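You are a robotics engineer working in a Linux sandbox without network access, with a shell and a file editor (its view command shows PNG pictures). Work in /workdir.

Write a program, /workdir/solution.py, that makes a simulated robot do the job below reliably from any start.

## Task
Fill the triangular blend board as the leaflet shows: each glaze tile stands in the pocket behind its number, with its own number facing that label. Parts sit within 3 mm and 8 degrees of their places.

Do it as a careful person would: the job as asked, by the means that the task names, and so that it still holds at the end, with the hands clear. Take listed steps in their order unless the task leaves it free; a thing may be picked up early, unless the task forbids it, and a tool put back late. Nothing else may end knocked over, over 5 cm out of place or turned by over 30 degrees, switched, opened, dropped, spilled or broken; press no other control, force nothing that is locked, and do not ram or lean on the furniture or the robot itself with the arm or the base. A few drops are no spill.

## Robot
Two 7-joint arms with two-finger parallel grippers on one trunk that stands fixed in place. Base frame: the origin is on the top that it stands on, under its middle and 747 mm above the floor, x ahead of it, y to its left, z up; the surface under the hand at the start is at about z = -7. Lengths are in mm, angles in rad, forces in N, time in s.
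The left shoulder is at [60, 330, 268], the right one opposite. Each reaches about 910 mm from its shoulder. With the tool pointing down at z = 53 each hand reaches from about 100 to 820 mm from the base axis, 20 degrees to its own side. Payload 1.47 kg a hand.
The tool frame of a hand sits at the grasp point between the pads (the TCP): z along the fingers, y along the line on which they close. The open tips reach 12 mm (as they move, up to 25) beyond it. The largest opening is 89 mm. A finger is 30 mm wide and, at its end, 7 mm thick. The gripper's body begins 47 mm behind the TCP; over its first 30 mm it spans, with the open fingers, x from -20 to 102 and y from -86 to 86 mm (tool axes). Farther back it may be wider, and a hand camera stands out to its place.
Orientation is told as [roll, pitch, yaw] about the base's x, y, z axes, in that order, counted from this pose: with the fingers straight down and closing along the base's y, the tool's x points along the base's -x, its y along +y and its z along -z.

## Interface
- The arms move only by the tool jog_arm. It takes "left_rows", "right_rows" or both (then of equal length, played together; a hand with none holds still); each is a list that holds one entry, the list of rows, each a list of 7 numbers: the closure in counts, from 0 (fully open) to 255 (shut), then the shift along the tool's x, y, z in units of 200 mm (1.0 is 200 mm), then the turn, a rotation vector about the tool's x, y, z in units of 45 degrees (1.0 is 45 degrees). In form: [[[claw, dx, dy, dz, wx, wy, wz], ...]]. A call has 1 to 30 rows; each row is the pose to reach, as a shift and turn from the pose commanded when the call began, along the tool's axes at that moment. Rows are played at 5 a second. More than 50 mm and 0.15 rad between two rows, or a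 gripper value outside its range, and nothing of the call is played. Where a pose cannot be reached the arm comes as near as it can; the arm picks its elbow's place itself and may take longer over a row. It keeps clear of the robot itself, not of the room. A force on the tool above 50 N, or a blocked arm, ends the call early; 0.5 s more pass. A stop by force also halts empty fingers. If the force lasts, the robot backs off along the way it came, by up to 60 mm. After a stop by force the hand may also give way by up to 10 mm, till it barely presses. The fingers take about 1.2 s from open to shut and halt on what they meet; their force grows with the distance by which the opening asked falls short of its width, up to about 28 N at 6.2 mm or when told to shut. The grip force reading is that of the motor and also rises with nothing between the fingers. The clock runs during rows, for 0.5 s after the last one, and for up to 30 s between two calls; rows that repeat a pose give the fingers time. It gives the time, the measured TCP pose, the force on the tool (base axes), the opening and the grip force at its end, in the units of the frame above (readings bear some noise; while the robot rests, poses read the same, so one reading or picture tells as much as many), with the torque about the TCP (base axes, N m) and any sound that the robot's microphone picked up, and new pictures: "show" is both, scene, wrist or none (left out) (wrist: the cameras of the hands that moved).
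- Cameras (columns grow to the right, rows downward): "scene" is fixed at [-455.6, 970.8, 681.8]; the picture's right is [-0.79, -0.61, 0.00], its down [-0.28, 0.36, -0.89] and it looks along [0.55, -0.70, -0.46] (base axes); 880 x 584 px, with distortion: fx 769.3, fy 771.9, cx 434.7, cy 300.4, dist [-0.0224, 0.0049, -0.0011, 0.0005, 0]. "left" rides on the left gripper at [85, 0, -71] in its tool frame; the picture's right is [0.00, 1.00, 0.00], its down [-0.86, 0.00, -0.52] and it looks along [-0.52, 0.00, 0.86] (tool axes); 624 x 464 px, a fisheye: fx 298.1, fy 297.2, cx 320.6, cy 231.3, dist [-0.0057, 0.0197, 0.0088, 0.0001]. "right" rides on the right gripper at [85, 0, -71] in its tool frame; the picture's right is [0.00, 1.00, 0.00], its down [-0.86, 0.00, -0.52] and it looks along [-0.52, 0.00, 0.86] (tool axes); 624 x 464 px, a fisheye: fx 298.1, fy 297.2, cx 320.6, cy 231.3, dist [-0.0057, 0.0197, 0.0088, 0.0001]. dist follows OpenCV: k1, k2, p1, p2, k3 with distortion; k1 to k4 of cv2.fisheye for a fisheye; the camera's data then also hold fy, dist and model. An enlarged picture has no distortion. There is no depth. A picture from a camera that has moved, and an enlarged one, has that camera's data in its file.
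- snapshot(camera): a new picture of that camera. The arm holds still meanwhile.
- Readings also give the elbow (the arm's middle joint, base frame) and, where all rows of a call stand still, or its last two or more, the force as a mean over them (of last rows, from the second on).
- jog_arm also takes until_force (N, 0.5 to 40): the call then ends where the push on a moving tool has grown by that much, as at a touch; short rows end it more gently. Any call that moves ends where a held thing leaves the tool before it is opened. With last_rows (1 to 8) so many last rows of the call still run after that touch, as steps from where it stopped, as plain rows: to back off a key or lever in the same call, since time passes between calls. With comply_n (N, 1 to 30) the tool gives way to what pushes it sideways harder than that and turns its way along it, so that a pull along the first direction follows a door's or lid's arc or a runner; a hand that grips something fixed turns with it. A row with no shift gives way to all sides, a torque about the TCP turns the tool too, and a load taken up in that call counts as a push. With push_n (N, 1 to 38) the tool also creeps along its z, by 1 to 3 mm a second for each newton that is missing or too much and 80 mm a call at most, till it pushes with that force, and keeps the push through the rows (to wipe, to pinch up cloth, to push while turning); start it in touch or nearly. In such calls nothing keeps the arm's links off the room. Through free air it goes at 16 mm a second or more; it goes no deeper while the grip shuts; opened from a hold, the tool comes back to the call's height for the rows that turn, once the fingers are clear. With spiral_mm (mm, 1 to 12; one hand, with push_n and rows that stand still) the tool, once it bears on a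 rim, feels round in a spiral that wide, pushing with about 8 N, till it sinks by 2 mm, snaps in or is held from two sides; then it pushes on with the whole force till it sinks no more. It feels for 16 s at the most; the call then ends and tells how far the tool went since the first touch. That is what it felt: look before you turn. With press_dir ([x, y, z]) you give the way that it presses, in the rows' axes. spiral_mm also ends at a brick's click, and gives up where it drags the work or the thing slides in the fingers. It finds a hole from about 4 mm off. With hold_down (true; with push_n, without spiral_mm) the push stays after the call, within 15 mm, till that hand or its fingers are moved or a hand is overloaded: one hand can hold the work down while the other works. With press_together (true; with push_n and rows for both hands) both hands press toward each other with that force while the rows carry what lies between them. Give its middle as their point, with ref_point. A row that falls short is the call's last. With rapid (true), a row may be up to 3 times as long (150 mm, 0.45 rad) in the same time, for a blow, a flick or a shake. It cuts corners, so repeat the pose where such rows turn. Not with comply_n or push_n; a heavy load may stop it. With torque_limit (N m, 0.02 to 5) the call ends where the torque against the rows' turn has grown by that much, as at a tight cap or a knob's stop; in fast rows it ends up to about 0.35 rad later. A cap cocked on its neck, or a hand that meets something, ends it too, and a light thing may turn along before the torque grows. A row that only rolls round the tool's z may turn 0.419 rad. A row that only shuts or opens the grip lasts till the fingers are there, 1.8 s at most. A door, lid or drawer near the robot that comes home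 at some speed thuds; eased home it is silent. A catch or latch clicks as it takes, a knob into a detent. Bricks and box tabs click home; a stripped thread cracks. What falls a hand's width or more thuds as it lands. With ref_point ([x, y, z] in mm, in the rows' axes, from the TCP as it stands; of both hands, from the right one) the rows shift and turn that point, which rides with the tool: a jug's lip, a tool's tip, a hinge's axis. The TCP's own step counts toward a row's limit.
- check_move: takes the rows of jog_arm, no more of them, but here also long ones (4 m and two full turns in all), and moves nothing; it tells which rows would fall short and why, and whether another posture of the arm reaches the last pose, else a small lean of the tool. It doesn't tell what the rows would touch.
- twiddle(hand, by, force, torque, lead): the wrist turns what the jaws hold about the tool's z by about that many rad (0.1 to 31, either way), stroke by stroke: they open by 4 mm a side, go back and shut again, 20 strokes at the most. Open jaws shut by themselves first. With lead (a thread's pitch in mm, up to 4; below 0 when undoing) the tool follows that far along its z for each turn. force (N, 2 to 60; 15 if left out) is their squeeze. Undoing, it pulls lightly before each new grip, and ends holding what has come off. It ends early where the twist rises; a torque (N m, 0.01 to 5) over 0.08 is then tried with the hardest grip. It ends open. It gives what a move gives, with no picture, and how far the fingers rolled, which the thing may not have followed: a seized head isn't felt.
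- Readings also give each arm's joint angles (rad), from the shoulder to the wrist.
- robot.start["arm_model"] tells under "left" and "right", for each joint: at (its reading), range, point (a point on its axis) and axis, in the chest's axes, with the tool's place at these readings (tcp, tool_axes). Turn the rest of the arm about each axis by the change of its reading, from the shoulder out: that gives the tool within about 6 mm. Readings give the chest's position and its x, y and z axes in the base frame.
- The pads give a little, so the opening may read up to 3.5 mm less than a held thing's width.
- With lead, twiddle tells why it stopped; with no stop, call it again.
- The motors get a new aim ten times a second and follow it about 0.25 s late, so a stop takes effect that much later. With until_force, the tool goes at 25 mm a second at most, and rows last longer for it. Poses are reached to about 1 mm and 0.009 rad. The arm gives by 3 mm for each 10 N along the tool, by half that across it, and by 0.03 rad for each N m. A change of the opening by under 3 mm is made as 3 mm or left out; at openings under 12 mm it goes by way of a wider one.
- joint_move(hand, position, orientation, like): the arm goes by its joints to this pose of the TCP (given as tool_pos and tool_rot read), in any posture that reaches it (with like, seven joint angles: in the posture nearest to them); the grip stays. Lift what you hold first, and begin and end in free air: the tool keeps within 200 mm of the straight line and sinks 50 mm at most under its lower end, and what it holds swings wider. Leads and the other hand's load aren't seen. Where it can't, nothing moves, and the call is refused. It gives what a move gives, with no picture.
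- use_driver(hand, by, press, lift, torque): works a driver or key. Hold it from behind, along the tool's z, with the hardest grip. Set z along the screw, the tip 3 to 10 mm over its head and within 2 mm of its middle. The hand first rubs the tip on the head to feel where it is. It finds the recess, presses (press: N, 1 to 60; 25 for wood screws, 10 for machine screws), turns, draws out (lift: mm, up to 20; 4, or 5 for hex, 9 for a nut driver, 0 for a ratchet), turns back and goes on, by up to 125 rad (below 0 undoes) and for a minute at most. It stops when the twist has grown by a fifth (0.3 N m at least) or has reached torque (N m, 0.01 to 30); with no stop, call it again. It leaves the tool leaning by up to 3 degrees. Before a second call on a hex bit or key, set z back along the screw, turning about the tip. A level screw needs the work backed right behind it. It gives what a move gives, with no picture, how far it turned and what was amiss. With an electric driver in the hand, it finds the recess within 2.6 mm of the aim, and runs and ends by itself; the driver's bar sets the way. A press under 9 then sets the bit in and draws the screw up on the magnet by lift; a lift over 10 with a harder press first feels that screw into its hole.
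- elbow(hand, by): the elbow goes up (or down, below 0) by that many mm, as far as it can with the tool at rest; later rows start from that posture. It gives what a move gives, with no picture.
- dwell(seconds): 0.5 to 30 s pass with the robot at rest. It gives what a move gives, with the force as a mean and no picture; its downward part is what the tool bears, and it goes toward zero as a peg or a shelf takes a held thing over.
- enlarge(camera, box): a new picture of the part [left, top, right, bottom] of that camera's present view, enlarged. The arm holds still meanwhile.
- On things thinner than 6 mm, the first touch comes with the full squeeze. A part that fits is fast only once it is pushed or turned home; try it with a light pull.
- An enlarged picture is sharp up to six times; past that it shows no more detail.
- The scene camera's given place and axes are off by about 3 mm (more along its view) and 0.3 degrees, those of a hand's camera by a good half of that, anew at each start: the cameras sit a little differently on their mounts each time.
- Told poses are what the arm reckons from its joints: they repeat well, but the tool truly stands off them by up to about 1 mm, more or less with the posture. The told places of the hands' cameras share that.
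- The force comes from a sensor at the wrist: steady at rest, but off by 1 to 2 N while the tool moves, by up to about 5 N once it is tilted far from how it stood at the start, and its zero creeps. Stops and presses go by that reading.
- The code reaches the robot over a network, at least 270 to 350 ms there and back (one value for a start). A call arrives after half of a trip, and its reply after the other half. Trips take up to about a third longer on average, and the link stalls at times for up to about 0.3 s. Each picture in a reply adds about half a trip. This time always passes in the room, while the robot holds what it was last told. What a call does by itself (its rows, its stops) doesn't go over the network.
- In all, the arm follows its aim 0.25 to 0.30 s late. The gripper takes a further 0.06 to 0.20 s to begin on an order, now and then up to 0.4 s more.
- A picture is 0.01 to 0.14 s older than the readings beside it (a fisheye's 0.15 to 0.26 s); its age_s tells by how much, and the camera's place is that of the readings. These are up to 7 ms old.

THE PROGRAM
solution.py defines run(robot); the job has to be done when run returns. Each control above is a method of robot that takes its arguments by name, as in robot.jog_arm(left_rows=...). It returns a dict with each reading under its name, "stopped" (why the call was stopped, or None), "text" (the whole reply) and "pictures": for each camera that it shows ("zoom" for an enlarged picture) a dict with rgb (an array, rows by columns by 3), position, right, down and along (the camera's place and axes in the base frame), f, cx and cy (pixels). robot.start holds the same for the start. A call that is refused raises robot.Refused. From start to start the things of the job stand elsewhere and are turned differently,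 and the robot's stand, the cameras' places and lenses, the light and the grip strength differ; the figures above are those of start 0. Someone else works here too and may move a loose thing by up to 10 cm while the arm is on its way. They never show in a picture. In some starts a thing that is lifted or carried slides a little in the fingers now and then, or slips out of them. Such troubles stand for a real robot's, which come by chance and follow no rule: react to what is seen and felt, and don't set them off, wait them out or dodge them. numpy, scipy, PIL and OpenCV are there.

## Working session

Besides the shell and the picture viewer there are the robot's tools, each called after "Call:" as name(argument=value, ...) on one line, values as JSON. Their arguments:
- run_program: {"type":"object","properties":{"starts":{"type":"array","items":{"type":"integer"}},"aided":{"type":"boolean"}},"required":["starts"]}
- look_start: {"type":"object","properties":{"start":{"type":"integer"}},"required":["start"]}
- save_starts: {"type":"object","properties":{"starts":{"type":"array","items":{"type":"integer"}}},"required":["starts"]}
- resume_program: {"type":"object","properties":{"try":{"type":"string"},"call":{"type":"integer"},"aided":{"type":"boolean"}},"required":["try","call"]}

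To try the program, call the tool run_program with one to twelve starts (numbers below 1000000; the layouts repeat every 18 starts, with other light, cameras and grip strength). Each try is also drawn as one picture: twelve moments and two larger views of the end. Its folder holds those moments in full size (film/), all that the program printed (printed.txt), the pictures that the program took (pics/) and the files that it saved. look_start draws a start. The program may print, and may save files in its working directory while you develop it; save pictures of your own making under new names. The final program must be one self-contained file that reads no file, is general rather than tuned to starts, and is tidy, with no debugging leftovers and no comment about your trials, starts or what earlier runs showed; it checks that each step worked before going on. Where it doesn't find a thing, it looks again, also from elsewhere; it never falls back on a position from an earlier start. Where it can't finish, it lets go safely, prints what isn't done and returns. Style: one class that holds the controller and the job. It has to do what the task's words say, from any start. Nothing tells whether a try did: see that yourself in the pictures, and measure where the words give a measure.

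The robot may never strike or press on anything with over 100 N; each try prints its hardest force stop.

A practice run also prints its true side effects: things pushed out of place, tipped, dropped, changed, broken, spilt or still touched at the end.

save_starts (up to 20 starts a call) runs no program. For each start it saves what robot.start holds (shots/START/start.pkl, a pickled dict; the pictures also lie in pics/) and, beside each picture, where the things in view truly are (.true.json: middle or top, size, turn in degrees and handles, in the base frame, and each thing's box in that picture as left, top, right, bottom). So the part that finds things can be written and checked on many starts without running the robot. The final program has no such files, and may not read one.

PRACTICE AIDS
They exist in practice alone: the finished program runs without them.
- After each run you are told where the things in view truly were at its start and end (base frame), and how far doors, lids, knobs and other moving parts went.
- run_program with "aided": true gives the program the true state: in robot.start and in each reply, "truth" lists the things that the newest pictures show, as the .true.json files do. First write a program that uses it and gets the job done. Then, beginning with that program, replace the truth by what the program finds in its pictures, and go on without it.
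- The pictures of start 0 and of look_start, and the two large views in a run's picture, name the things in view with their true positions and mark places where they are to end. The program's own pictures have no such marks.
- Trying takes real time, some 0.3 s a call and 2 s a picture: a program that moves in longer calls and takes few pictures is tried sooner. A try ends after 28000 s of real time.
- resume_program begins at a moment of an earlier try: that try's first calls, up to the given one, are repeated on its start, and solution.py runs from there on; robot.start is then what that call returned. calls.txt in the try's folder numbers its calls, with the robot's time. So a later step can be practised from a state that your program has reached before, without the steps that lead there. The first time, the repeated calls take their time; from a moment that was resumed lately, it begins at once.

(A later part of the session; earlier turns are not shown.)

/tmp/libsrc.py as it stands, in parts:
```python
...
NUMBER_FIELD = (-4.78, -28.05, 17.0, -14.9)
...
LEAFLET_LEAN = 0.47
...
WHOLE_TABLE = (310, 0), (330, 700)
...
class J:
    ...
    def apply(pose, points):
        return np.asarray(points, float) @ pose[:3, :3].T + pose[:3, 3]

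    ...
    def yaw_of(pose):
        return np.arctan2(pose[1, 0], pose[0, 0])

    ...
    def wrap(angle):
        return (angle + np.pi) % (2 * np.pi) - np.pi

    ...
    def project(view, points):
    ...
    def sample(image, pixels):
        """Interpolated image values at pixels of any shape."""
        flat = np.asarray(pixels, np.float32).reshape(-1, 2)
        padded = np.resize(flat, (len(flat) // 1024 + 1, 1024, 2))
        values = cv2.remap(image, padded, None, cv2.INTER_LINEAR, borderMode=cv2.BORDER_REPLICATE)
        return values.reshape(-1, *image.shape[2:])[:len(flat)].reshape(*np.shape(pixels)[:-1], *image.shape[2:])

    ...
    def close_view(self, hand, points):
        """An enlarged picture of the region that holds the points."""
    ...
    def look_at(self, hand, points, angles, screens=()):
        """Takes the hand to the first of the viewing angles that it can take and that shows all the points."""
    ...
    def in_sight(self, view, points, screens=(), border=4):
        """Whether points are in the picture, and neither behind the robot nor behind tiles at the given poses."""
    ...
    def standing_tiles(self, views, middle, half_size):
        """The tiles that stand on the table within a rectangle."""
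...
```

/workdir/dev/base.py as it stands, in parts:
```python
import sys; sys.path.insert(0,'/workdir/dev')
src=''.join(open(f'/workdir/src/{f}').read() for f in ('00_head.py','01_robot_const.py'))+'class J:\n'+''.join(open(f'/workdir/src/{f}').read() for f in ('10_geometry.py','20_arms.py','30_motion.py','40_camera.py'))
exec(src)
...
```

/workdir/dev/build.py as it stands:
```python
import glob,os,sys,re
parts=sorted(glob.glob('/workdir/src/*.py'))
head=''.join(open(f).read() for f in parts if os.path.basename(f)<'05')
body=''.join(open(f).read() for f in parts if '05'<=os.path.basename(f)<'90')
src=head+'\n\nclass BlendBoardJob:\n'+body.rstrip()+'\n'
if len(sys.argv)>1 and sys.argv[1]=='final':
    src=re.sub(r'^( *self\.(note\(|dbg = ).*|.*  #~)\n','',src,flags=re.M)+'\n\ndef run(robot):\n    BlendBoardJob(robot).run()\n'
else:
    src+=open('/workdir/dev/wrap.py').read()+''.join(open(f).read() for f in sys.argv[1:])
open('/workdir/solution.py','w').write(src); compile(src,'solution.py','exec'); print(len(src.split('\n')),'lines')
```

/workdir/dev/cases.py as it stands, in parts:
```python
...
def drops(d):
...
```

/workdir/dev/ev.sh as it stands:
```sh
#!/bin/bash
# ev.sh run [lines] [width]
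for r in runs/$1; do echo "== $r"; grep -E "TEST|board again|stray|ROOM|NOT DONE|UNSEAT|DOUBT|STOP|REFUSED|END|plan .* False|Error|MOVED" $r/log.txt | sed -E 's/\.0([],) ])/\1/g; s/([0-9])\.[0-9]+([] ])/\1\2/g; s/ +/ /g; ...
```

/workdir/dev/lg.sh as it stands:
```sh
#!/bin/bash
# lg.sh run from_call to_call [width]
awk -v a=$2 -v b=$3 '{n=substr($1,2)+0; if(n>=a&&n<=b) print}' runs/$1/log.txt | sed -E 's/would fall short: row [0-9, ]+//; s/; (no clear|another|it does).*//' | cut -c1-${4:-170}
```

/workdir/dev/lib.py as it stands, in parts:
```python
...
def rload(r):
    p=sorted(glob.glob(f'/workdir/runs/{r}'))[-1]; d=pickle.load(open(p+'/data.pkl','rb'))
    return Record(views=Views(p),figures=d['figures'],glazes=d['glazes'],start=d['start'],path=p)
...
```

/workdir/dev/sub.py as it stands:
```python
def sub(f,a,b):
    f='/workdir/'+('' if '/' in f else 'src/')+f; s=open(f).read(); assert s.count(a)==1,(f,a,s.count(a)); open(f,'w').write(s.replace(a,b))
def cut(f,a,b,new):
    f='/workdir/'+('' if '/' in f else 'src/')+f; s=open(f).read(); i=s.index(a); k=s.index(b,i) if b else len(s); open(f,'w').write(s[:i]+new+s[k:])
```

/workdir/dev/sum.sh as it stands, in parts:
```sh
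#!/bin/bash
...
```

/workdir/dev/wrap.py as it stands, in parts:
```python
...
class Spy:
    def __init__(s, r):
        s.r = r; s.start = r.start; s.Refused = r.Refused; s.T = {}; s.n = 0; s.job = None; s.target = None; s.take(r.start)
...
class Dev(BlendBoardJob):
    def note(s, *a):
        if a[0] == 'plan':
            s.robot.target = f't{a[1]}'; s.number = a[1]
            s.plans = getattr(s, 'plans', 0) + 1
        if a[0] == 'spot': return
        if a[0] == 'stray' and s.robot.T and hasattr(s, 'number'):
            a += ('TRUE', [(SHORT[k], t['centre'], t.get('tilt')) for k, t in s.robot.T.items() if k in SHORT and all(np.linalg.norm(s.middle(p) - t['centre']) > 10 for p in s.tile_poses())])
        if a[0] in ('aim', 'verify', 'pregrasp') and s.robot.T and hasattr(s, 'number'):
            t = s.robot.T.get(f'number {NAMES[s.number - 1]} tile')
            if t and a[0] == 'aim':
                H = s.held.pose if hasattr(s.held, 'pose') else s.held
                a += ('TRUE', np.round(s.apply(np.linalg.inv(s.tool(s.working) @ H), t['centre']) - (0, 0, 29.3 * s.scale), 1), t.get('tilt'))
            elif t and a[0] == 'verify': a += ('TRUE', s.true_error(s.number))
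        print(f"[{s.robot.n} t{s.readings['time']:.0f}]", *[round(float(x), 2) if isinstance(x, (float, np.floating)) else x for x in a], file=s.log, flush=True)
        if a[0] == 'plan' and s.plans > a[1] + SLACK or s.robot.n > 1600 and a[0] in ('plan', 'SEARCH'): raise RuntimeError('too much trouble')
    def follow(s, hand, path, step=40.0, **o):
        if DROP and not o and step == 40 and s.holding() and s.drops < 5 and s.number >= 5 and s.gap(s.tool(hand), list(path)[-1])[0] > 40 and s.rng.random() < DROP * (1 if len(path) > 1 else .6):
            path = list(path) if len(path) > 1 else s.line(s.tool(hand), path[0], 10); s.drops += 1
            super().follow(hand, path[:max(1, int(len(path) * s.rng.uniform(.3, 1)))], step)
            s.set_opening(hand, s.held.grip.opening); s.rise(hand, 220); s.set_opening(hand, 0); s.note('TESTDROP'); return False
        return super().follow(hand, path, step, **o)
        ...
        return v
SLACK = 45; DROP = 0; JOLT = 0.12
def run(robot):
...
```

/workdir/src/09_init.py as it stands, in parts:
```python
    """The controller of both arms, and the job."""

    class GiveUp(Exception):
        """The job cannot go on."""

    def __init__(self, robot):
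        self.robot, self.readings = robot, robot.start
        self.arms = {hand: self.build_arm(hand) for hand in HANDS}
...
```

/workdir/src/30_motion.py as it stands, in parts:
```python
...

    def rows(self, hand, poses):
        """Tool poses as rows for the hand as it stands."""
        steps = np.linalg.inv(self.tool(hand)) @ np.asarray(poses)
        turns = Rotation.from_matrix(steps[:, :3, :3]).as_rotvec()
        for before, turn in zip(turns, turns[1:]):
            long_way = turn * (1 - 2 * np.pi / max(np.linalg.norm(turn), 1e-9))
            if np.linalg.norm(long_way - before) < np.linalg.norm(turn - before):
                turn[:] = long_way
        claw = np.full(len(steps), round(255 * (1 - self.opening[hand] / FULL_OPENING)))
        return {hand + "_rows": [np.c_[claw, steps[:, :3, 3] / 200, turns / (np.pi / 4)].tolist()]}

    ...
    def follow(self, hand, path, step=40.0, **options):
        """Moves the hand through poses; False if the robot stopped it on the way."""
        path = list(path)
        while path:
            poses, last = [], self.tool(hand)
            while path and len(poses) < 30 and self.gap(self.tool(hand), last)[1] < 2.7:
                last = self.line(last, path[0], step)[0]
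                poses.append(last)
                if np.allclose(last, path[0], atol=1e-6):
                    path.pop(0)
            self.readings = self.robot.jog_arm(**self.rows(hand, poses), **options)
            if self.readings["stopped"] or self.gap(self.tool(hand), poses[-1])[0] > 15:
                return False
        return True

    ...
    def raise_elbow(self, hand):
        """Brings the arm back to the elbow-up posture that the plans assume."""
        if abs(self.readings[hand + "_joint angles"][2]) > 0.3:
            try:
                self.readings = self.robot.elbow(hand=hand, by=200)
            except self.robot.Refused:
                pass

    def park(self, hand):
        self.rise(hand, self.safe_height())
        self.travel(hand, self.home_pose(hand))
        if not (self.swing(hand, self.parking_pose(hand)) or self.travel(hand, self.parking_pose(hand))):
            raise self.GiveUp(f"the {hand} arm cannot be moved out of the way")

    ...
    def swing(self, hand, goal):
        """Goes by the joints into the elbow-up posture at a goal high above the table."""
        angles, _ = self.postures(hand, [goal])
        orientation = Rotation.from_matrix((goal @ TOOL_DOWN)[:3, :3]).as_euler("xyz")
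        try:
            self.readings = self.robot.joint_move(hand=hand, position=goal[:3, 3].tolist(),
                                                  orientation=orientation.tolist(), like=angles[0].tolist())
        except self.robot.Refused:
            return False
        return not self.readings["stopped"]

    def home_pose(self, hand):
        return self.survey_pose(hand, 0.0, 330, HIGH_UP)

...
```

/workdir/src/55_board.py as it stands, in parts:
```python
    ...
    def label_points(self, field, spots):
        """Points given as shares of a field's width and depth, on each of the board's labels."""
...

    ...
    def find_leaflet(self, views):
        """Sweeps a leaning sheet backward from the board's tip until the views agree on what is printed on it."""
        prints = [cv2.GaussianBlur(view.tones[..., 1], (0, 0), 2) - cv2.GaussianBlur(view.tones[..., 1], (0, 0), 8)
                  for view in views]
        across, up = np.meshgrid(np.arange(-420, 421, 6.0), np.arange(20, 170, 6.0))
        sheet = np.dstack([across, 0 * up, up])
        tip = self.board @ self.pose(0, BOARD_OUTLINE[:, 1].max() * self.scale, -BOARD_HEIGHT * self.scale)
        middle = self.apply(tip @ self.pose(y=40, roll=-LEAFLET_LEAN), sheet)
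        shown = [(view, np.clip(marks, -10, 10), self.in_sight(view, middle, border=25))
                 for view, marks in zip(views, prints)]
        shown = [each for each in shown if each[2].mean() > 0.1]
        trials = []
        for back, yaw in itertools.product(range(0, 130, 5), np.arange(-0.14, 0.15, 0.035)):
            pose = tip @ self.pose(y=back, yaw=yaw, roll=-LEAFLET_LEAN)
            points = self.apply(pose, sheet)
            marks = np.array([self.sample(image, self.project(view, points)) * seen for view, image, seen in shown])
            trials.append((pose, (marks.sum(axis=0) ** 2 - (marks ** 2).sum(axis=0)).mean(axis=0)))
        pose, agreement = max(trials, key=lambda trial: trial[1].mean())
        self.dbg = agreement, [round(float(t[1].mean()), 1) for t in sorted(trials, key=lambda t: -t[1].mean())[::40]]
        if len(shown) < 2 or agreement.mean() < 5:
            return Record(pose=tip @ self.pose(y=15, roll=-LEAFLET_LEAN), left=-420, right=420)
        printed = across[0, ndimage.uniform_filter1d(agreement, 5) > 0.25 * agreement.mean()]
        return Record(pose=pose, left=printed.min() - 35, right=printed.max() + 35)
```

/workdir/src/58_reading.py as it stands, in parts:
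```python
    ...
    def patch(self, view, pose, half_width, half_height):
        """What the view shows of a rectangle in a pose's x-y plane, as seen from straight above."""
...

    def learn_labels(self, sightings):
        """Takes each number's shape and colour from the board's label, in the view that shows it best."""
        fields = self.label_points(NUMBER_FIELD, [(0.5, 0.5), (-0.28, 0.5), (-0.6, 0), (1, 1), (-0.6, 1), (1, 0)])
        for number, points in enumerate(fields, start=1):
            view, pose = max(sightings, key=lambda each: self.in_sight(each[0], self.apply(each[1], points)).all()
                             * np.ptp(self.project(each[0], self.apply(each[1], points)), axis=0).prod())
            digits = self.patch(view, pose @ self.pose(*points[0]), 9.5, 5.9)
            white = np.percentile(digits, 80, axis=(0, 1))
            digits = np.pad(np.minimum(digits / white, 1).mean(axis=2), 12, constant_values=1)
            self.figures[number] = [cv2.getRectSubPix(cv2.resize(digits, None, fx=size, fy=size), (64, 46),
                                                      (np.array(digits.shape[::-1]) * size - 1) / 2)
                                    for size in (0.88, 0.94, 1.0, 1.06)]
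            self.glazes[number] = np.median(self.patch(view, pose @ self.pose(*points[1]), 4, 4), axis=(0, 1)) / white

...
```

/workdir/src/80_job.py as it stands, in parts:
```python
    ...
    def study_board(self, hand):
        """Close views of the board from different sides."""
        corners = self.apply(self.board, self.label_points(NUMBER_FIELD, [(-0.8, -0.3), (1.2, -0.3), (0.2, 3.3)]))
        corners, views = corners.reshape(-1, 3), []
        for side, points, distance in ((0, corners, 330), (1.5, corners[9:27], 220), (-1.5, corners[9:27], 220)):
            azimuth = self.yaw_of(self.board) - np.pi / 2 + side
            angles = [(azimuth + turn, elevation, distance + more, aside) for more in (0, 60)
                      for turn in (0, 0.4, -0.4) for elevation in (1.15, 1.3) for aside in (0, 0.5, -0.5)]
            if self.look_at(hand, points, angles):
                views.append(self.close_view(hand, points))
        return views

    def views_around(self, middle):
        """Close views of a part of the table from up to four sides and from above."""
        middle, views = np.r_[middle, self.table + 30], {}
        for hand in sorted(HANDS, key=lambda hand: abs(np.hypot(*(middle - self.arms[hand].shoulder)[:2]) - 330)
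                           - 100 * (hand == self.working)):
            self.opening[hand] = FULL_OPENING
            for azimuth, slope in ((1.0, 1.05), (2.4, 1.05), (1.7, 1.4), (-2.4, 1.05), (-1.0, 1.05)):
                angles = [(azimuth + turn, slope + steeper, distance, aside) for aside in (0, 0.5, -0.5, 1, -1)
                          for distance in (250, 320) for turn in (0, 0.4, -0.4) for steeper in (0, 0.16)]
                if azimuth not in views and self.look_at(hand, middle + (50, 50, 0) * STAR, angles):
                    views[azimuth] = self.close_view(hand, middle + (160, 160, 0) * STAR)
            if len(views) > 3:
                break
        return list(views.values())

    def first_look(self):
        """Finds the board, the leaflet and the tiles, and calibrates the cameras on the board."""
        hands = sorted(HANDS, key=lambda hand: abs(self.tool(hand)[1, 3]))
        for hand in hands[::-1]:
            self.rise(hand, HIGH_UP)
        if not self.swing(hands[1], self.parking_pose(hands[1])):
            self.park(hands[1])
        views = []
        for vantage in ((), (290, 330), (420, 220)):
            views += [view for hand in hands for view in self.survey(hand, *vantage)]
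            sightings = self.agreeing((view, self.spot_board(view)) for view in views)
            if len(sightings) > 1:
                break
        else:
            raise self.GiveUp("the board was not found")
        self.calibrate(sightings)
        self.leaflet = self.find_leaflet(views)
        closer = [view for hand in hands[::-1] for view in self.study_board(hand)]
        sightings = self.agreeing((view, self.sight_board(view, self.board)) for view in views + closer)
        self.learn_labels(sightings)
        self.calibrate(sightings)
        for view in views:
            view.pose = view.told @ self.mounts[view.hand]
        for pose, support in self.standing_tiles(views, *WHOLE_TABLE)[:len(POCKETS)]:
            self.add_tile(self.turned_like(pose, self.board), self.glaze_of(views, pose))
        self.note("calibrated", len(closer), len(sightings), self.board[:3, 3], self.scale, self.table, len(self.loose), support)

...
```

```bash
cd /workdir && cat > /tmp/e.py <<'EOF'
import sys,re; sys.path.insert(0,'/workdir/dev')
from sub import *
cut('58_reading.py','        fields = self.label_points(','            white = ','''        fields = self.label_points(NUMBER_FIELD, [(0.5, 0.5), (-0.28, 0.5), (-0.6, 0), (1, 0), (1, 1), (-0.6, 1)])

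        def area(view, corners):
            return self.in_sight(view, corners).all() * cv2.contourArea(np.float32(self.project(view, corners)))

        for number, points in enumerate(fields, start=1):
            view, pose = max(sightings, key=lambda each: area(each[0], self.apply(each[1], points[2:])))
            digits = self.patch(view, pose @ self.pose(*points[0]), 9.5, 5.9)
''')
cut('80_job.py','        """Close views of the board from different sides."""','    def views_around','''        """Close views of the whole board and of its tip from the front, and of its middle from both sides."""
        points = self.apply(self.board, self.label_points(NUMBER_FIELD, [(-0.8, -0.3), (1.2, -0.3), (0.2, 3.3)]))
        whole, tip, middle = (part.reshape(-1, 3) for part in (points, points[:6], points[3:9]))
        views = []
        for side, regions, distance in ((0, [whole, tip], 330), (1.5, [middle], 220), (-1.5, [middle], 220)):
            azimuth = self.yaw_of(self.board) - np.pi / 2 + side
            angles = [(azimuth + turn, elevation, distance + more, aside) for more in (0, 60)
                      for turn in (0, 0.4, -0.4) for elevation in (1.15, 1.3) for aside in (0, 0.5, -0.5)]
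            if self.look_at(hand, regions[0], angles):
                views += [self.close_view(hand, region) for region in regions]
        return views

''')
sub('80_job.py','for view in views + closer)\n','for view in views + closer) or sightings\n')
cut('55_board.py','        trials = []\n','        printed = ','''        best, agreement = None, np.zeros(1)
        for back, yaw in itertools.product(range(0, 130, 5), np.arange(-0.14, 0.15, 0.035)) if len(shown) > 1 else ():
            pose = tip @ self.pose(y=back, yaw=yaw, roll=-LEAFLET_LEAN)
            points = self.apply(pose, sheet)
            marks = np.array([self.sample(image, self.project(view, points)) * seen for view, image, seen in shown])
            columns = (marks.sum(axis=0) ** 2 - (marks ** 2).sum(axis=0)).mean(axis=0)
            if columns.mean() > agreement.mean():
                best, agreement = pose, columns
        if agreement.mean() < 5:
            return Record(pose=tip @ self.pose(y=15, roll=-LEAFLET_LEAN), left=-420, right=420)
''')
sub('55_board.py','Record(pose=pose, left=printed','Record(pose=best, left=printed')
sub('55_board.py','''until the views agree on what is printed on it."""''','''until the views agree on what is printed on it.
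        Where they do not, all the room behind the board counts as taken."""''')
cut('09_init.py','    class GiveUp','    def __init__','')
for f in ('30_motion.py','80_job.py'):
    s=open('/workdir/src/'+f).read(); open('/workdir/src/'+f,'w').write(s.replace('self.GiveUp','RuntimeError'))
sub('30_motion.py','    def rows(self','''    def command(self, control, **arguments):
        """Calls a control that moves an arm and keeps its readings; False if the call is refused or stopped."""
        try:
            self.readings = control(**arguments)
        except self.robot.Refused:
            return False
        return not self.readings["stopped"]

    def rows(self''')
sub('30_motion.py','''            self.readings = self.robot.jog_arm(**self.rows(hand, poses), **options)
            if self.readings["stopped"] or self.gap''','''            done = self.command(self.robot.jog_arm, **self.rows(hand, poses), **options)
            if not done or self.gap''')
cut('30_motion.py','            try:\n                self.readings = self.robot.elbow','    def park','            self.command(self.robot.elbow, hand=hand, by=200)\n\n')
cut('30_motion.py','        try:\n            self.readings = self.robot.joint_move','    def home_pose','''        return self.command(self.robot.joint_move, hand=hand, position=goal[:3, 3].tolist(),
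                            orientation=orientation.tolist(), like=angles[0].tolist())

''')
sub('80_job.py','for pose, support in self.standing_tiles(views, *WHOLE_TABLE)','for pose, _ in self.standing_tiles(views, *WHOLE_TABLE)'); sub('80_job.py','len(self.loose), support)','len(self.loose), _)')
sub('dev/wrap.py','DROP = 0; JOLT = 0.12','DROP = 0.12; JOLT = 0')
sub('dev/wrap.py','s.drops < 5 and s.number >= 5','s.drops < 4 and s.number >= 5')
EOF
python3 /tmp/e.py; python3 dev/build.py; cat dev/t_first.py | head -30
```

```text
1642 lines
from lib import *
for r in sys.argv[1:]:
    d=rload(r); j=J(Record(start=d.start)); j.note=lambda *a:print(a[1] if a[1].max()>5 else "",end=" ")
    V=[d.views[i] for i in range(18)]; views=[v for v in V if v.kind=='survey']; closer=[v for v in V if v.kind=='study_board']
    for v in V: v.pose=v.told.copy()
    S=[];sup=[]
    for v in views:
        j.dbg=None; p=j.spot_board(v); sup.append(j.dbg and round(float(j.dbg),2))
        if p is not None: S.append((v,p))
    if "BAD" in os.environ: q=len(r)%2; S[q]=(S[q][0],S[q][1]@j.pose(29,-51))
    S=j.agreeing(S); j.calibrate(S); b=tr(V[-1],'blend board'); k=b['size'][0]/361.8
    err=lambda: (j.apply(j.board,(0,-3.5*k,-14.25*k))-b['centre'],round(float(j.scale/k),3))
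    print(r,len(S),[s for s in sup if s],*err(),end=' | ')
    for v in closer: v.pose=v.told@j.mounts[v.hand]
    S=[];sup=[]
    for v in views+closer:
        if 'R' in os.environ: v.pose=v.told@j.mounts[v.hand]
        p=j.sight_board(v,j.board); sup.append(round(float(j.dbg),2))
        if p is not None: S.append((v,p))
    S=j.agreeing(S); j.calibrate(S); print(len(S),[s for s in sup if s and s<.88],*err(),flush=True)
```

Call:
run_program(starts=[60,62,64,66,68,70,71,83], aided=true)

```text
start 60: the program ran to its end; ended at 1229 s after 663 calls; force stops 0; side effects: none; picture: runs/021_start60/film.png
truly, at the start (base frame, mm): number one tile middle [331.0, 6.0, 21.0], turned -131.0 degrees; number two tile middle [245.0, -547.0, 21.0], turned -50.0 degrees; number three tile middle [389.0, -37.0, 21.0], turned -87.0 degrees; number four tile middle [171.0, -440.0, 21.0], turned -80.0 degrees; number five tile middle [151.0, -39.0, 21.0], turned -80.0 degrees; number six tile middle [491.0, -317.0, 21.0], turned -87.0 degrees; number seven tile middle [333.0, 61.0, 21.0], turned 105.0 degrees; number eight tile middle [456.0, 41.0, 21.0], turned -10.0 degrees; number nine tile middle [200.0, 79.0, 20.0], turned 47.0 degrees; number ten tile middle [446.0, -502.0, 20.0], turned -85.0 degrees; number eleven tile middle [385.0, -496.0, 21.0], turned -98.0 degrees; number twelve tile middle [271.0, 89.0, 21.0], turned -120.0 degrees; number thirteen tile middle [231.0, 148.0, 21.0], turned -85.0 degrees; number fourteen tile middle [136.0, -532.0, 21.0], turned -125.0 degrees; number fifteen tile middle [228.0, -432.0, 21.0], turned -95.0 degrees; leaflet middle [624.0, -245.0, 131.0], turned -89.0 degrees
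truly, at the end (base frame, mm): number one tile middle [452.0, -224.0, 42.0], turned -89.0 degrees; number two tile middle [404.0, -196.0, 42.0], turned -90.0 degrees; number three tile middle [404.0, -253.0, 42.0], turned -90.0 degrees; number four tile middle [354.0, -170.0, 42.0], turned -90.0 degrees; number five tile middle [355.0, -225.0, 42.0], turned -90.0 degrees; number six tile middle [355.0, -280.0, 42.0], turned -90.0 degrees; number seven tile middle [306.0, -141.0, 42.0], turned -90.0 degrees; number eight tile middle [306.0, -197.0, 42.0], turned -90.0 degrees; number nine tile middle [306.0, -253.0, 41.0], turned -90.0 degrees; number ten tile middle [306.0, -309.0, 41.0], turned -90.0 degrees; number eleven tile middle [257.0, -113.0, 42.0], turned -90.0 degrees; number twelve tile middle [257.0, -170.0, 42.0], turned -90.0 degrees; number thirteen tile middle [257.0, -225.0, 42.0], turned -90.0 degrees; number fourteen tile middle [257.0, -281.0, 42.0], turned -90.0 degrees; number fifteen tile middle [257.0, -336.0, 42.0], turned -90.0 degrees; blend board middle [351.0, -225.0, 6.0], turned -90.0 degrees
All tiles stand in their pockets.

start 62: the program ran to its end; ended at 926 s after 513 calls; force stops 0; side effects: none; picture: runs/021_start62/film.png
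truly, at the start (base frame, mm): number one tile middle [380.0, 469.0, 29.0], turned 135.0 degrees; number two tile middle [289.0, -184.0, 29.0], turned -91.0 degrees; number three tile middle [475.0, 432.0, 29.0], turned -76.0 degrees; number four tile middle [165.0, 66.0, 29.0], turned -96.0 degrees; number five tile middle [195.0, 400.0, 29.0], turned 24.0 degrees; number six tile middle [409.0, 16.0, 29.0], turned -88.0 degrees; number seven tile middle [251.0, 485.0, 29.0], turned -85.0 degrees; number eight tile middle [529.0, 424.0, 29.0], turned -62.0 degrees; number nine tile middle [445.0, 495.0, 28.0], turned 79.0 degrees; number ten tile middle [260.0, -80.0, 28.0], turned -151.0 degrees; number eleven tile middle [388.0, -54.0, 29.0], turned 3.0 degrees; number twelve tile middle [181.0, 586.0, 29.0], turned -78.0 degrees; number thirteen tile middle [421.0, 564.0, 29.0], turned -129.0 degrees; number fourteen tile middle [181.0, -107.0, 29.0], turned -121.0 degrees; number fifteen tile middle [273.0, -5.0, 29.0], turned -122.0 degrees; blend board middle [385.0, 210.0, 14.0], turned -94.0 degrees
truly, at the end (base frame, mm): number one tile middle [493.0, 204.0, 51.0], turned -94.0 degrees; number two tile middle [442.0, 238.0, 51.0], turned -94.0 degrees; number three tile middle [439.0, 179.0, 51.0], turned -94.0 degrees; number four tile middle [393.0, 271.0, 52.0], turned -94.0 degrees; number five tile middle [389.0, 212.0, 52.0], turned -94.0 degrees; number six tile middle [384.0, 153.0, 52.0], turned -94.0 degrees; number seven tile middle [343.0, 304.0, 51.0], turned -93.0 degrees; number eight tile middle [339.0, 245.0, 51.0], turned -94.0 degrees; number nine tile middle [335.0, 186.0, 51.0], turned -93.0 degrees; number ten tile middle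 [331.0, 126.0, 51.0], turned -94.0 degrees; number eleven tile middle [292.0, 337.0, 52.0], turned -94.0 degrees; number twelve tile middle [288.0, 278.0, 51.0], turned -94.0 degrees; number thirteen tile middle [284.0, 219.0, 51.0], turned -93.0 degrees; number fourteen tile middle [281.0, 159.0, 52.0], turned -93.0 degrees; number fifteen tile middle [276.0, 100.0, 52.0], turned -94.0 degrees; blend board middle [385.0, 212.0, 13.0], turned -94.0 degrees
All tiles stand in their pockets.

start 64: the program ran to its end; ended at 1211 s after 646 calls; force stops 0; side effects: none; picture: runs/021_start64/film.png
truly, at the start (base frame, mm): number one tile middle [339.0, 271.0, 26.0], turned -96.0 degrees; number two tile middle [341.0, -401.0, 26.0], turned -67.0 degrees; number three tile middle [480.0, 240.0, 26.0], turned -93.0 degrees; number four tile middle [115.0, -56.0, 26.0], turned -107.0 degrees; number five tile middle [285.0, 285.0, 27.0], turned -108.0 degrees; number six tile middle [485.0, -119.0, 27.0], turned -94.0 degrees; number seven tile middle [146.0, 206.0, 26.0], turned 139.0 degrees; number eight tile middle [399.0, 274.0, 26.0], turned -77.0 degrees; number nine tile middle [360.0, 345.0, 26.0], turned -78.0 degrees; number ten tile middle [315.0, -285.0, 26.0], turned -88.0 degrees; number eleven tile middle [375.0, -227.0, 27.0], turned 121.0 degrees; number twelve tile middle [318.0, 469.0, 26.0], turned -58.0 degrees; number thirteen tile middle [389.0, 439.0, 26.0], turned -69.0 degrees; number fourteen tile middle [108.0, -213.0, 26.0], turned -104.0 degrees; number fifteen tile middle [252.0, -193.0, 27.0], turned -117.0 degrees; leaflet middle [635.0, -1.0, 129.0], turned -89.0 degrees
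truly, at the end (base frame, mm): number one tile middle [466.0, 34.0, 49.0], turned -94.0 degrees; number two tile middle [415.0, 67.0, 49.0], turned -94.0 degrees; number three tile middle [411.0, 8.0, 49.0], turned -94.0 degrees; number four tile middle [364.0, 102.0, 49.0], turned -94.0 degrees; number five tile middle [361.0, 41.0, 49.0], turned -94.0 degrees; number six tile middle [357.0, -18.0, 49.0], turned -94.0 degrees; number seven tile middle [315.0, 134.0, 49.0], turned -94.0 degrees; number eight tile middle [311.0, 75.0, 49.0], turned -94.0 degrees; number nine tile middle [306.0, 16.0, 48.0], turned -94.0 degrees; number ten tile middle [303.0, -43.0, 48.0], turned -94.0 degrees; number eleven tile middle [265.0, 168.0, 49.0], turned -94.0 degrees; number twelve tile middle [260.0, 109.0, 49.0], turned -94.0 degrees; number thirteen tile middle [256.0, 49.0, 49.0], turned -94.0 degrees; number fourteen tile middle [251.0, -10.0, 49.0], turned -94.0 degrees; number fifteen tile middle [248.0, -69.0, 49.0], turned -94.0 degrees; blend board middle [357.0, 42.0, 11.0], turned -94.0 degrees
All tiles stand in their pockets.

start 66: the program ran to its end; ended at 1260 s after 669 calls; force stops 0; side effects: none; picture: runs/021_start66/film.png
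truly, at the start (base frame, mm): number one tile middle [326.0, 285.0, 27.0], turned 100.0 degrees; number two tile middle [203.0, -276.0, 27.0], turned -95.0 degrees; number three tile middle [482.0, 246.0, 27.0], turned -116.0 degrees; number four tile middle [129.0, -119.0, 27.0], turned -111.0 degrees; number five tile middle [226.0, 382.0, 28.0], turned -17.0 degrees; number six tile middle [396.0, -134.0, 28.0], turned -82.0 degrees; number seven tile middle [276.0, 298.0, 27.0], turned -80.0 degrees; number eight tile middle [411.0, 314.0, 27.0], turned -112.0 degrees; number nine tile middle [429.0, 372.0, 27.0], turned -94.0 degrees; number ten tile middle [345.0, -229.0, 27.0], turned -90.0 degrees; number eleven tile middle [477.0, -213.0, 28.0], turned 24.0 degrees; number twelve tile middle [156.0, 433.0, 27.0], turned -113.0 degrees; number thirteen tile middle [382.0, 410.0, 27.0], turned -111.0 degrees; number fourteen tile middle [223.0, -211.0, 27.0], turned -71.0 degrees; number fifteen tile middle [397.0, -197.0, 28.0], turned -106.0 degrees; leaflet middle [646.0, 24.0, 129.0], turned -86.0 degrees
truly, at the end (base frame, mm): number one tile middle [481.0, 51.0, 49.0], turned -91.0 degrees; number two tile middle [430.0, 82.0, 49.0], turned -92.0 degrees; number three tile middle [428.0, 24.0, 49.0], turned -91.0 degrees; number four tile middle [379.0, 113.0, 50.0], turned -91.0 degrees; number five tile middle [378.0, 54.0, 50.0], turned -91.0 degrees; number six tile middle [376.0, -4.0, 50.0], turned -91.0 degrees; number seven tile middle [328.0, 143.0, 49.0], turned -91.0 degrees; number eight tile middle [327.0, 84.0, 49.0], turned -91.0 degrees; number nine tile middle [326.0, 25.0, 49.0], turned -91.0 degrees; number ten tile middle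 [325.0, -33.0, 49.0], turned -91.0 degrees; number eleven tile middle [278.0, 172.0, 50.0], turned -91.0 degrees; number twelve tile middle [277.0, 114.0, 49.0], turned -91.0 degrees; number thirteen tile middle [276.0, 56.0, 49.0], turned -91.0 degrees; number fourteen tile middle [274.0, -3.0, 50.0], turned -91.0 degrees; number fifteen tile middle [273.0, -61.0, 50.0], turned -91.0 degrees; blend board middle [374.0, 54.0, 12.0], turned -91.0 degrees
All tiles stand in their pockets.

start 68: the program ran to its end; ended at 939 s after 517 calls; force stops 0; side effects: none; picture: runs/021_start68/film.png
truly, at the start (base frame, mm): number one tile middle [358.0, 179.0, 25.0], turned -100.0 degrees; number two tile middle [198.0, -480.0, 25.0], turned -59.0 degrees; number three tile middle [433.0, 140.0, 25.0], turned -80.0 degrees; number four tile middle [135.0, -190.0, 26.0], turned -58.0 degrees; number five tile middle [200.0, 266.0, 26.0], turned -120.0 degrees; number six tile middle [399.0, -257.0, 26.0], turned -85.0 degrees; number seven tile middle [148.0, 114.0, 25.0], turned 82.0 degrees; number eight tile middle [475.0, 193.0, 25.0], turned -70.0 degrees; number nine tile middle [453.0, 246.0, 25.0], turned 83.0 degrees; number ten tile middle [337.0, -280.0, 25.0], turned -124.0 degrees; number eleven tile middle [486.0, -284.0, 26.0], turned -94.0 degrees; number twelve tile middle [389.0, 376.0, 25.0], turned -95.0 degrees; number thirteen tile middle [264.0, 200.0, 25.0], turned -56.0 degrees; number fourteen tile middle [216.0, -300.0, 26.0], turned -9.0 degrees; number fifteen tile middle [421.0, -312.0, 26.0], turned -76.0 degrees; blend board middle [361.0, -63.0, 11.0], turned -92.0 degrees
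truly, at the end (base frame, mm): number one tile middle [462.0, -66.0, 47.0], turned -93.0 degrees; number two tile middle [413.0, -37.0, 47.0], turned -92.0 degrees; number three tile middle [411.0, -93.0, 47.0], turned -92.0 degrees; number four tile middle [364.0, -6.0, 47.0], turned -92.0 degrees; number five tile middle [363.0, -62.0, 47.0], turned -92.0 degrees; number six tile middle [360.0, -119.0, 47.0], turned -92.0 degrees; number seven tile middle [316.0, 24.0, 47.0], turned -92.0 degrees; number eight tile middle [313.0, -32.0, 47.0], turned -91.0 degrees; number nine tile middle [312.0, -90.0, 47.0], turned -92.0 degrees; number ten tile middle [309.0, -146.0, 47.0], turned -92.0 degrees; number eleven tile middle [267.0, 54.0, 48.0], turned -92.0 degrees; number twelve tile middle [265.0, -3.0, 47.0], turned -92.0 degrees; number thirteen tile middle [262.0, -60.0, 47.0], turned -92.0 degrees; number fourteen tile middle [260.0, -116.0, 47.0], turned -92.0 degrees; number fifteen tile middle [259.0, -172.0, 48.0], turned -92.0 degrees; blend board middle [359.0, -63.0, 11.0], turned -92.0 degrees
All tiles stand in their pockets.

start 70: the program ran to its end; ended at 929 s after 519 calls; force stops 0; side effects: none; picture: runs/021_start70/film.png
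truly, at the start (base frame, mm): number one tile middle [308.0, 476.0, 31.0], turned -158.0 degrees; number two tile middle [138.0, -151.0, 31.0], turned 165.0 degrees; number three tile middle [503.0, 358.0, 31.0], turned -90.0 degrees; number four tile middle [149.0, 80.0, 31.0], turned -45.0 degrees; number five tile middle [153.0, 470.0, 32.0], turned -101.0 degrees; number six tile middle [455.0, 128.0, 32.0], turned -99.0 degrees; number seven tile middle [254.0, 536.0, 31.0], turned -147.0 degrees; number eight tile middle [416.0, 495.0, 31.0], turned -104.0 degrees; number nine tile middle [373.0, 568.0, 31.0], turned -97.0 degrees; number ten tile middle [360.0, -74.0, 31.0], turned -104.0 degrees; number eleven tile middle [506.0, -6.0, 32.0], turned -89.0 degrees; number twelve tile middle [119.0, 585.0, 31.0], turned -121.0 degrees; number thirteen tile middle [266.0, 630.0, 31.0], turned 134.0 degrees; number fourteen tile middle [146.0, -47.0, 31.0], turned -91.0 degrees; number fifteen tile middle [301.0, -9.0, 32.0], turned -80.0 degrees; leaflet middle [639.0, 232.0, 138.0], turned -89.0 degrees
truly, at the end (base frame, mm): number one tile middle [472.0, 247.0, 55.0], turned -89.0 degrees; number two tile middle [418.0, 277.0, 55.0], turned -89.0 degrees; number three tile middle [418.0, 215.0, 55.0], turned -89.0 degrees; number four tile middle [362.0, 308.0, 55.0], turned -89.0 degrees; number five tile middle [363.0, 246.0, 55.0], turned -89.0 degrees; number six tile middle [364.0, 183.0, 55.0], turned -89.0 degrees; number seven tile middle [307.0, 339.0, 55.0], turned -89.0 degrees; number eight tile middle [308.0, 276.0, 55.0], turned -90.0 degrees; number nine tile middle [309.0, 214.0, 54.0], turned -89.0 degrees; number ten tile middle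 [310.0, 151.0, 54.0], turned -89.0 degrees; number eleven tile middle [252.0, 369.0, 56.0], turned -89.0 degrees; number twelve tile middle [253.0, 307.0, 55.0], turned -89.0 degrees; number thirteen tile middle [254.0, 244.0, 55.0], turned -89.0 degrees; number fourteen tile middle [255.0, 183.0, 55.0], turned -89.0 degrees; number fifteen tile middle [255.0, 120.0, 56.0], turned -89.0 degrees; blend board middle [359.0, 246.0, 15.0], turned -89.0 degrees
All tiles stand in their pockets.

start 71: the program ran to its end; ended at 1055 s after 574 calls; force stops 0; side effects: none; picture: runs/021_start71/film.png
truly, at the start (base frame, mm): number one tile middle [350.0, 225.0, 23.0], turned -127.0 degrees; number two tile middle [365.0, -369.0, 22.0], turned -120.0 degrees; number three tile middle [413.0, 164.0, 23.0], turned -74.0 degrees; number four tile middle [179.0, -276.0, 23.0], turned -83.0 degrees; number five tile middle [173.0, 297.0, 23.0], turned -92.0 degrees; number six tile middle [480.0, -222.0, 23.0], turned -78.0 degrees; number seven tile middle [212.0, 203.0, 23.0], turned -81.0 degrees; number eight tile middle [462.0, 263.0, 22.0], turned -63.0 degrees; number nine tile middle [400.0, 282.0, 22.0], turned -92.0 degrees; number ten tile middle [329.0, -307.0, 22.0], turned -80.0 degrees; number eleven tile middle [414.0, -287.0, 23.0], turned -105.0 degrees; number twelve tile middle [308.0, 398.0, 23.0], turned -68.0 degrees; number thirteen tile middle [308.0, 332.0, 23.0], turned -83.0 degrees; number fourteen tile middle [284.0, -339.0, 23.0], turned -92.0 degrees; number fifteen tile middle [265.0, -251.0, 23.0], turned -116.0 degrees; leaflet middle [645.0, 23.0, 127.0], turned -88.0 degrees
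truly, at the end (base frame, mm): number one tile middle [472.0, -32.0, 45.0], turned -89.0 degrees; number two tile middle [420.0, -3.0, 45.0], turned -90.0 degrees; number three tile middle [419.0, -63.0, 45.0], turned -90.0 degrees; number four tile middle [366.0, 27.0, 46.0], turned -90.0 degrees; number five tile middle [366.0, -33.0, 46.0], turned -90.0 degrees; number six tile middle [367.0, -92.0, 46.0], turned -90.0 degrees; number seven tile middle [314.0, 57.0, 45.0], turned -90.0 degrees; number eight tile middle [313.0, -3.0, 45.0], turned -90.0 degrees; number nine tile middle [314.0, -62.0, 45.0], turned -90.0 degrees; number ten tile middle [314.0, -123.0, 45.0], turned -90.0 degrees; number eleven tile middle [260.0, 87.0, 46.0], turned -90.0 degrees; number twelve tile middle [261.0, 28.0, 45.0], turned -90.0 degrees; number thirteen tile middle [262.0, -33.0, 45.0], turned -89.0 degrees; number fourteen tile middle [261.0, -93.0, 46.0], turned -90.0 degrees; number fifteen tile middle [261.0, -153.0, 46.0], turned -90.0 degrees; blend board middle [363.0, -32.0, 7.0], turned -90.0 degrees
All tiles stand in their pockets.

start 83: the program ran to its end; ended at 2905 s after 1230 calls; force stops 0; side effects: none; picture: runs/021_start83/film.png
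truly, at the start (base frame, mm): number one tile middle [318.0, 266.0, 20.0], turned -96.0 degrees; number two tile middle [179.0, -292.0, 20.0], turned -77.0 degrees; number three tile middle [378.0, 287.0, 20.0], turned -74.0 degrees; number four tile middle [213.0, -171.0, 21.0], turned -67.0 degrees; number five tile middle [193.0, 386.0, 21.0], turned -107.0 degrees; number six tile middle [391.0, -169.0, 21.0], turned -53.0 degrees; number seven tile middle [176.0, 227.0, 20.0], turned -84.0 degrees; number eight tile middle [501.0, 315.0, 20.0], turned -75.0 degrees; number nine tile middle [350.0, 340.0, 20.0], turned -134.0 degrees; number ten tile middle [344.0, -238.0, 20.0], turned -122.0 degrees; number eleven tile middle [463.0, -247.0, 21.0], turned -80.0 degrees; number twelve tile middle [139.0, 426.0, 20.0], turned -89.0 degrees; number thirteen tile middle [259.0, 290.0, 20.0], turned -89.0 degrees; number fourteen tile middle [292.0, -169.0, 21.0], turned 90.0 degrees; number fifteen tile middle [341.0, -181.0, 21.0], turned -87.0 degrees; leaflet middle [660.0, -6.0, 126.0], turned -84.0 degrees
truly, at the end (base frame, mm): number one tile middle [482.0, 56.0, 42.0], turned -88.0 degrees; number two tile middle [429.0, 84.0, 42.0], turned -88.0 degrees; number three tile middle [432.0, 26.0, 42.0], turned -88.0 degrees; number four tile middle [377.0, 111.0, 43.0], turned -87.0 degrees; number five tile middle [380.0, 54.0, 43.0], turned -88.0 degrees; number six tile middle [382.0, -5.0, 43.0], turned -88.0 degrees; number seven tile middle [325.0, 138.0, 42.0], turned -88.0 degrees; number eight tile middle [328.0, 80.0, 42.0], turned -88.0 degrees; number nine tile middle [330.0, 22.0, 42.0], turned -88.0 degrees; number ten tile middle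 [331.0, -35.0, 42.0], turned -88.0 degrees; number eleven tile middle [274.0, 165.0, 43.0], turned -88.0 degrees; number twelve tile middle [276.0, 107.0, 42.0], turned -88.0 degrees; number thirteen tile middle [278.0, 49.0, 42.0], turned -88.0 degrees; number fourteen tile middle [280.0, -8.0, 43.0], turned -88.0 degrees; number fifteen tile middle [282.0, -67.0, 43.0], turned -88.0 degrees; blend board middle [376.0, 53.0, 5.0], turned -88.0 degrees
All tiles stand in their pockets.
```

```bash
cd /workdir && dev/sum.sh "021*" 4 | sed 's/runs\/021_//' | cut -c1-150; dev/ev.sh 021_start83 40 130
```

```text
start60 spirals 4 tests 3 dropped 4 search 4 detour 0 again 0 cal 8 14 15 0.82 minread 0.84 minaim 0.81 minver 0.84 cpu 70.89 seated 15 BAD {}
[28 t39] REFUSED joint_move it found no way there; nothing moved
[440 t784] STOP jog_arm stopped in row 3 (right hand): the held thing left the tool; the commanded pose is now the measured one [2
start62 spirals 3 tests 1 dropped 1 search 1 detour 0 again 0 cal 8 14 15 0.81 minread 0.87 minaim 0.62 minver 0.84 cpu 37.52 seated 15 BAD {}
[80 t163] REFUSED joint_move it found no way there; nothing moved
start64 spirals 3 tests 1 dropped 3 search 3 detour 0 again 0 cal 8 14 15 0.9 minread 0.8 minaim 0.72 minver 0.89 cpu 61.89 seated 15 BAD {}
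[296 t548] STOP jog_arm stopped in row 3 (left hand): the held thing left the tool; the commanded pose is now the measured one [39
[515 t966] STOP jog_arm stopped in row 3 (right hand): the held thing left the tool; the commanded pose is now the measured one [2
start66 spirals 3 tests 3 dropped 4 search 4 detour 0 again 0 cal 8 14 15 0.81 minread 0.77 minaim 0.81 minver 0.88 cpu 80.7 seated 15 BAD {}
[213 t404] REFUSED joint_move it found no way there; nothing moved
[228 t436] STOP jog_arm stopped in row 3 (right hand): the held thing left the tool; the commanded pose is now the measured one [3
start68 spirals 5 tests 0 dropped 0 search 0 detour 1 again 0 cal 8 14 15 0.83 minread 0.85 minaim 0.85 minver 0.88 cpu 26.28 seated 15 BAD {}
start70 spirals 2 tests 1 dropped 1 search 1 detour 0 again 0 cal 8 15 15 0.81 minread 0.63 minaim 0.64 minver 0.87 cpu 102.12 seated 15 BAD {}
start71 spirals 3 tests 1 dropped 1 search 1 detour 0 again 0 cal 8 14 15 0.8 minread 0.79 minaim 0.6 minver 0.86 cpu 39.34 seated 15 BAD {}
start83 spirals 5 tests 4 dropped 4 search 7 detour 9 again 0 cal 8 14 15 0.8 minread 0.78 minaim 0.78 minver 0.88 cpu 1622.99 seated 15 BAD {}
[616 t1222] read 0.96 12 [0.98 0.84] not it
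[620 t1235] read 0.98 13 [0.97 0.83] not it
[627 t1249] read 1.0 14 [0.95 0.69] not it
[637 t1277] read 0.78 15 [0.93 0.79] not it
== runs/021_start83
[131] plan 2 2 False right 1 1 -0 [ 179 -291 -7] 1 [150. 50 -7]
[414] TESTDROP
[430] stray [([514, -238, 1], 0.89), ([514, -238, 1], 0.88), ([514, -238, 1], 0.89), ([514, -238, 1], 0.88), ([514, -238, 2], 0.76
[430] plan 11 None False right 1 1 0 [ 484 -243 4] -0 [165 28 5]
[443] plan 11 None False right 1 1 -0 [165 28 5] -0 [150. -46 -7]
[456] plan 11 None False right 3 -1 0 [165 28 5] -0 [150. -46 -7]
[467] plan 11 None False right 3 1 -0 [165 28 5] -0 [150. -46 -7]
[478] plan 11 None False right 1 -1 0 [165 28 5] -0 [148 -16 6]
[497] TESTDROP
[513] stray [([146, -59, 1], 0.81), ([146, -59, 1], 0.79), ([146, -59, 1], 0.81), ([146, -59, 1], 0.8), ([146, -59, 1], 0.81)] TRU
[513] plan 11 None False left 1 1 -0 [139 -30 3] -0 [150. 53 -7]
[531] TESTDROP
[549] stray [([118, -89, 1], 0.96), ([118, -89, 1], 0.94)] TRUE [('t11', [118, -89, 0], 97)]
[549] plan 11 None False left 1 -1 0 [ 89 -83 4 ] -0 [170. -26 -7]
[580] TESTDROP
[598] stray [([254, 129, 52], 1.02), ([254, 129, 52], 1.01)] TRUE [('t11', [254, 130, 50], 0)]
[598] plan 11 None False left 0 -1 0 [254 129 21] 1 [150. 53 -7]
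[662] stray [] TRUE []
[724] stray [([406, 87, 44], 0.87)] TRUE []
[724] ROOM 2 [430 84 14]
[724] plan 2 2 False left 3 -1 0 [430 84 14] 1 [150. -46 -7]
[738] plan 2 None False left 5 1 0 [428 85 25] 0 [ 416 -152 14]
[766] stray [([280, 162, 44], 0.7), ([277, 108, 52], 0.7)] TRUE []
[828] stray [([339, 48, 55], 0.73)] TRUE []
[846] stray [] TRUE []
[864] stray [] TRUE []
[882] stray [] TRUE []
[900] stray [] TRUE []
[939] stray [] TRUE []
[1001] stray [] TRUE []
[1019] stray [] TRUE []
[1037] stray [] TRUE []
[1055] stray [] TRUE []
[1073] stray [] TRUE []
[1073] NOT DONE 11
[1230] END cpu 1622 seated 15 BAD {}
```

```bash
cd /workdir && dev/lg.sh 021_start83 440 497 150 | grep -v view | head -34; cd dev; python3 -c "
from cases import *
print(drops(rload('021_start83')))"
```

```text
[443 t869] plan 11 None False right 1 1 -0.75 [165.83  28.38   5.59] -0.12 [150.   -46.39  -7.42]
[444 t869] SHORT right hand (row 12: the arm would meet the other arm; short by 37.0 mm and 0.0 rad
[445 t869] SHORT right hand (row 16: the arm would meet the other arm; short by 37.0 mm and 0.0 rad
[446 t869] SHORT right hand (row 22: the arm would meet the other arm; short by 38.0 mm and 0.0 rad
[446 t869] detour right [139.7   70.03  70.94]
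[450 t878] SHORT right hand (row 30: the arm would meet the other arm; short by 38.0 mm and 0.0 rad
[451 t878] SHORT right hand (row 30: the arm would meet the other arm; short by 40.0 mm and 0.0 rad
[452 t878] SHORT right hand (row 29: the arm would meet the other arm; short by 3.0 mm and 0.0 rad
[452 t878] detour right [139.7   70.03  70.94]
[454 t883] SHORT right hand (row 9: the arm would meet the other arm; short by 37.0 mm and 0.0 rad
[455 t883] SHORT right hand (row 9: the arm would meet the other arm; short by 37.0 mm and 0.0 rad
[456 t883] SHORT right hand (row 9: the arm would meet the other arm; short by 36.0 mm and 0.0 rad
[456 t883] plan 11 None False right 3 -1 0.75 [165.83  28.38   5.59] -0.12 [150.   -46.39  -7.42]
[457 t883] SHORT right hand (row 5: the arm would meet the other arm; short by 10.0 mm and 0.052 rad
[458 t883] SHORT right hand (row 5: the arm would meet the other arm; short by 10.0 mm and 0.052 rad
[459 t883] SHORT right hand (row 5: the arm would meet the other arm; short by 25.0 mm and 0.157 rad
[459 t883] detour right [135.35  76.96  70.94]
[461 t890] SHORT right hand (row 18: the arm would meet the other arm; short by 14.0 mm and 0.0 rad
[462 t890] SHORT right hand (row 18: the arm would meet the other arm; short by 33.0 mm and 0.017 rad
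[463 t890] SHORT right hand (row 18: the arm would meet the other arm; short by 8.0 mm and 0.0 rad
[463 t890] detour right [135.35  76.96  70.94]
[465 t894] SHORT right hand (row 4: the arm would meet the other arm; short by 10.0 mm and 0.0 rad
[466 t894] SHORT right hand (row 4: the arm would meet the other arm; short by 9.0 mm and 0.0 rad
[467 t894] SHORT right hand (row 5: the arm would meet the other arm; short by 35.0 mm and 0.0 rad
[467 t894] plan 11 None False right 3 1 -0.75 [165.83  28.38   5.59] -0.12 [150.   -46.39  -7.42]
[468 t894] SHORT right hand (row 9: the arm would meet the other arm; short by 19.0 mm and 0.192 rad
[469 t894] SHORT right hand (row 8: the arm would meet the other arm; short by 7.0 mm and 0.07 rad
[470 t894] SHORT right hand (row 8: the arm would meet the other arm; short by 9.0 mm and 0.122 rad
[470 t894] detour right [135.35  76.96  70.94]
[472 t900] SHORT right hand (row 29: the arm would meet the other arm; short by 8.0 mm and 0.017 rad
[473 t900] SHORT right hand (row 27: the arm would meet the other arm; short by 3.0 mm and 0.035 rad
[474 t900] SHORT right hand (row 27: the arm would meet the other arm; short by 42.0 mm and 0.0 rad
[474 t900] detour right [135.35  76.96  70.94]
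[476 t905] SHORT right hand (row 4: the arm would meet the other arm; short by 7.0 mm and 0.0 rad
[[73, 74, 75, 76, 77], [78, 79, 80, 81, 82], [83, 84, 85, 86, 87], [90, 91, 92, 93, 94]]
```

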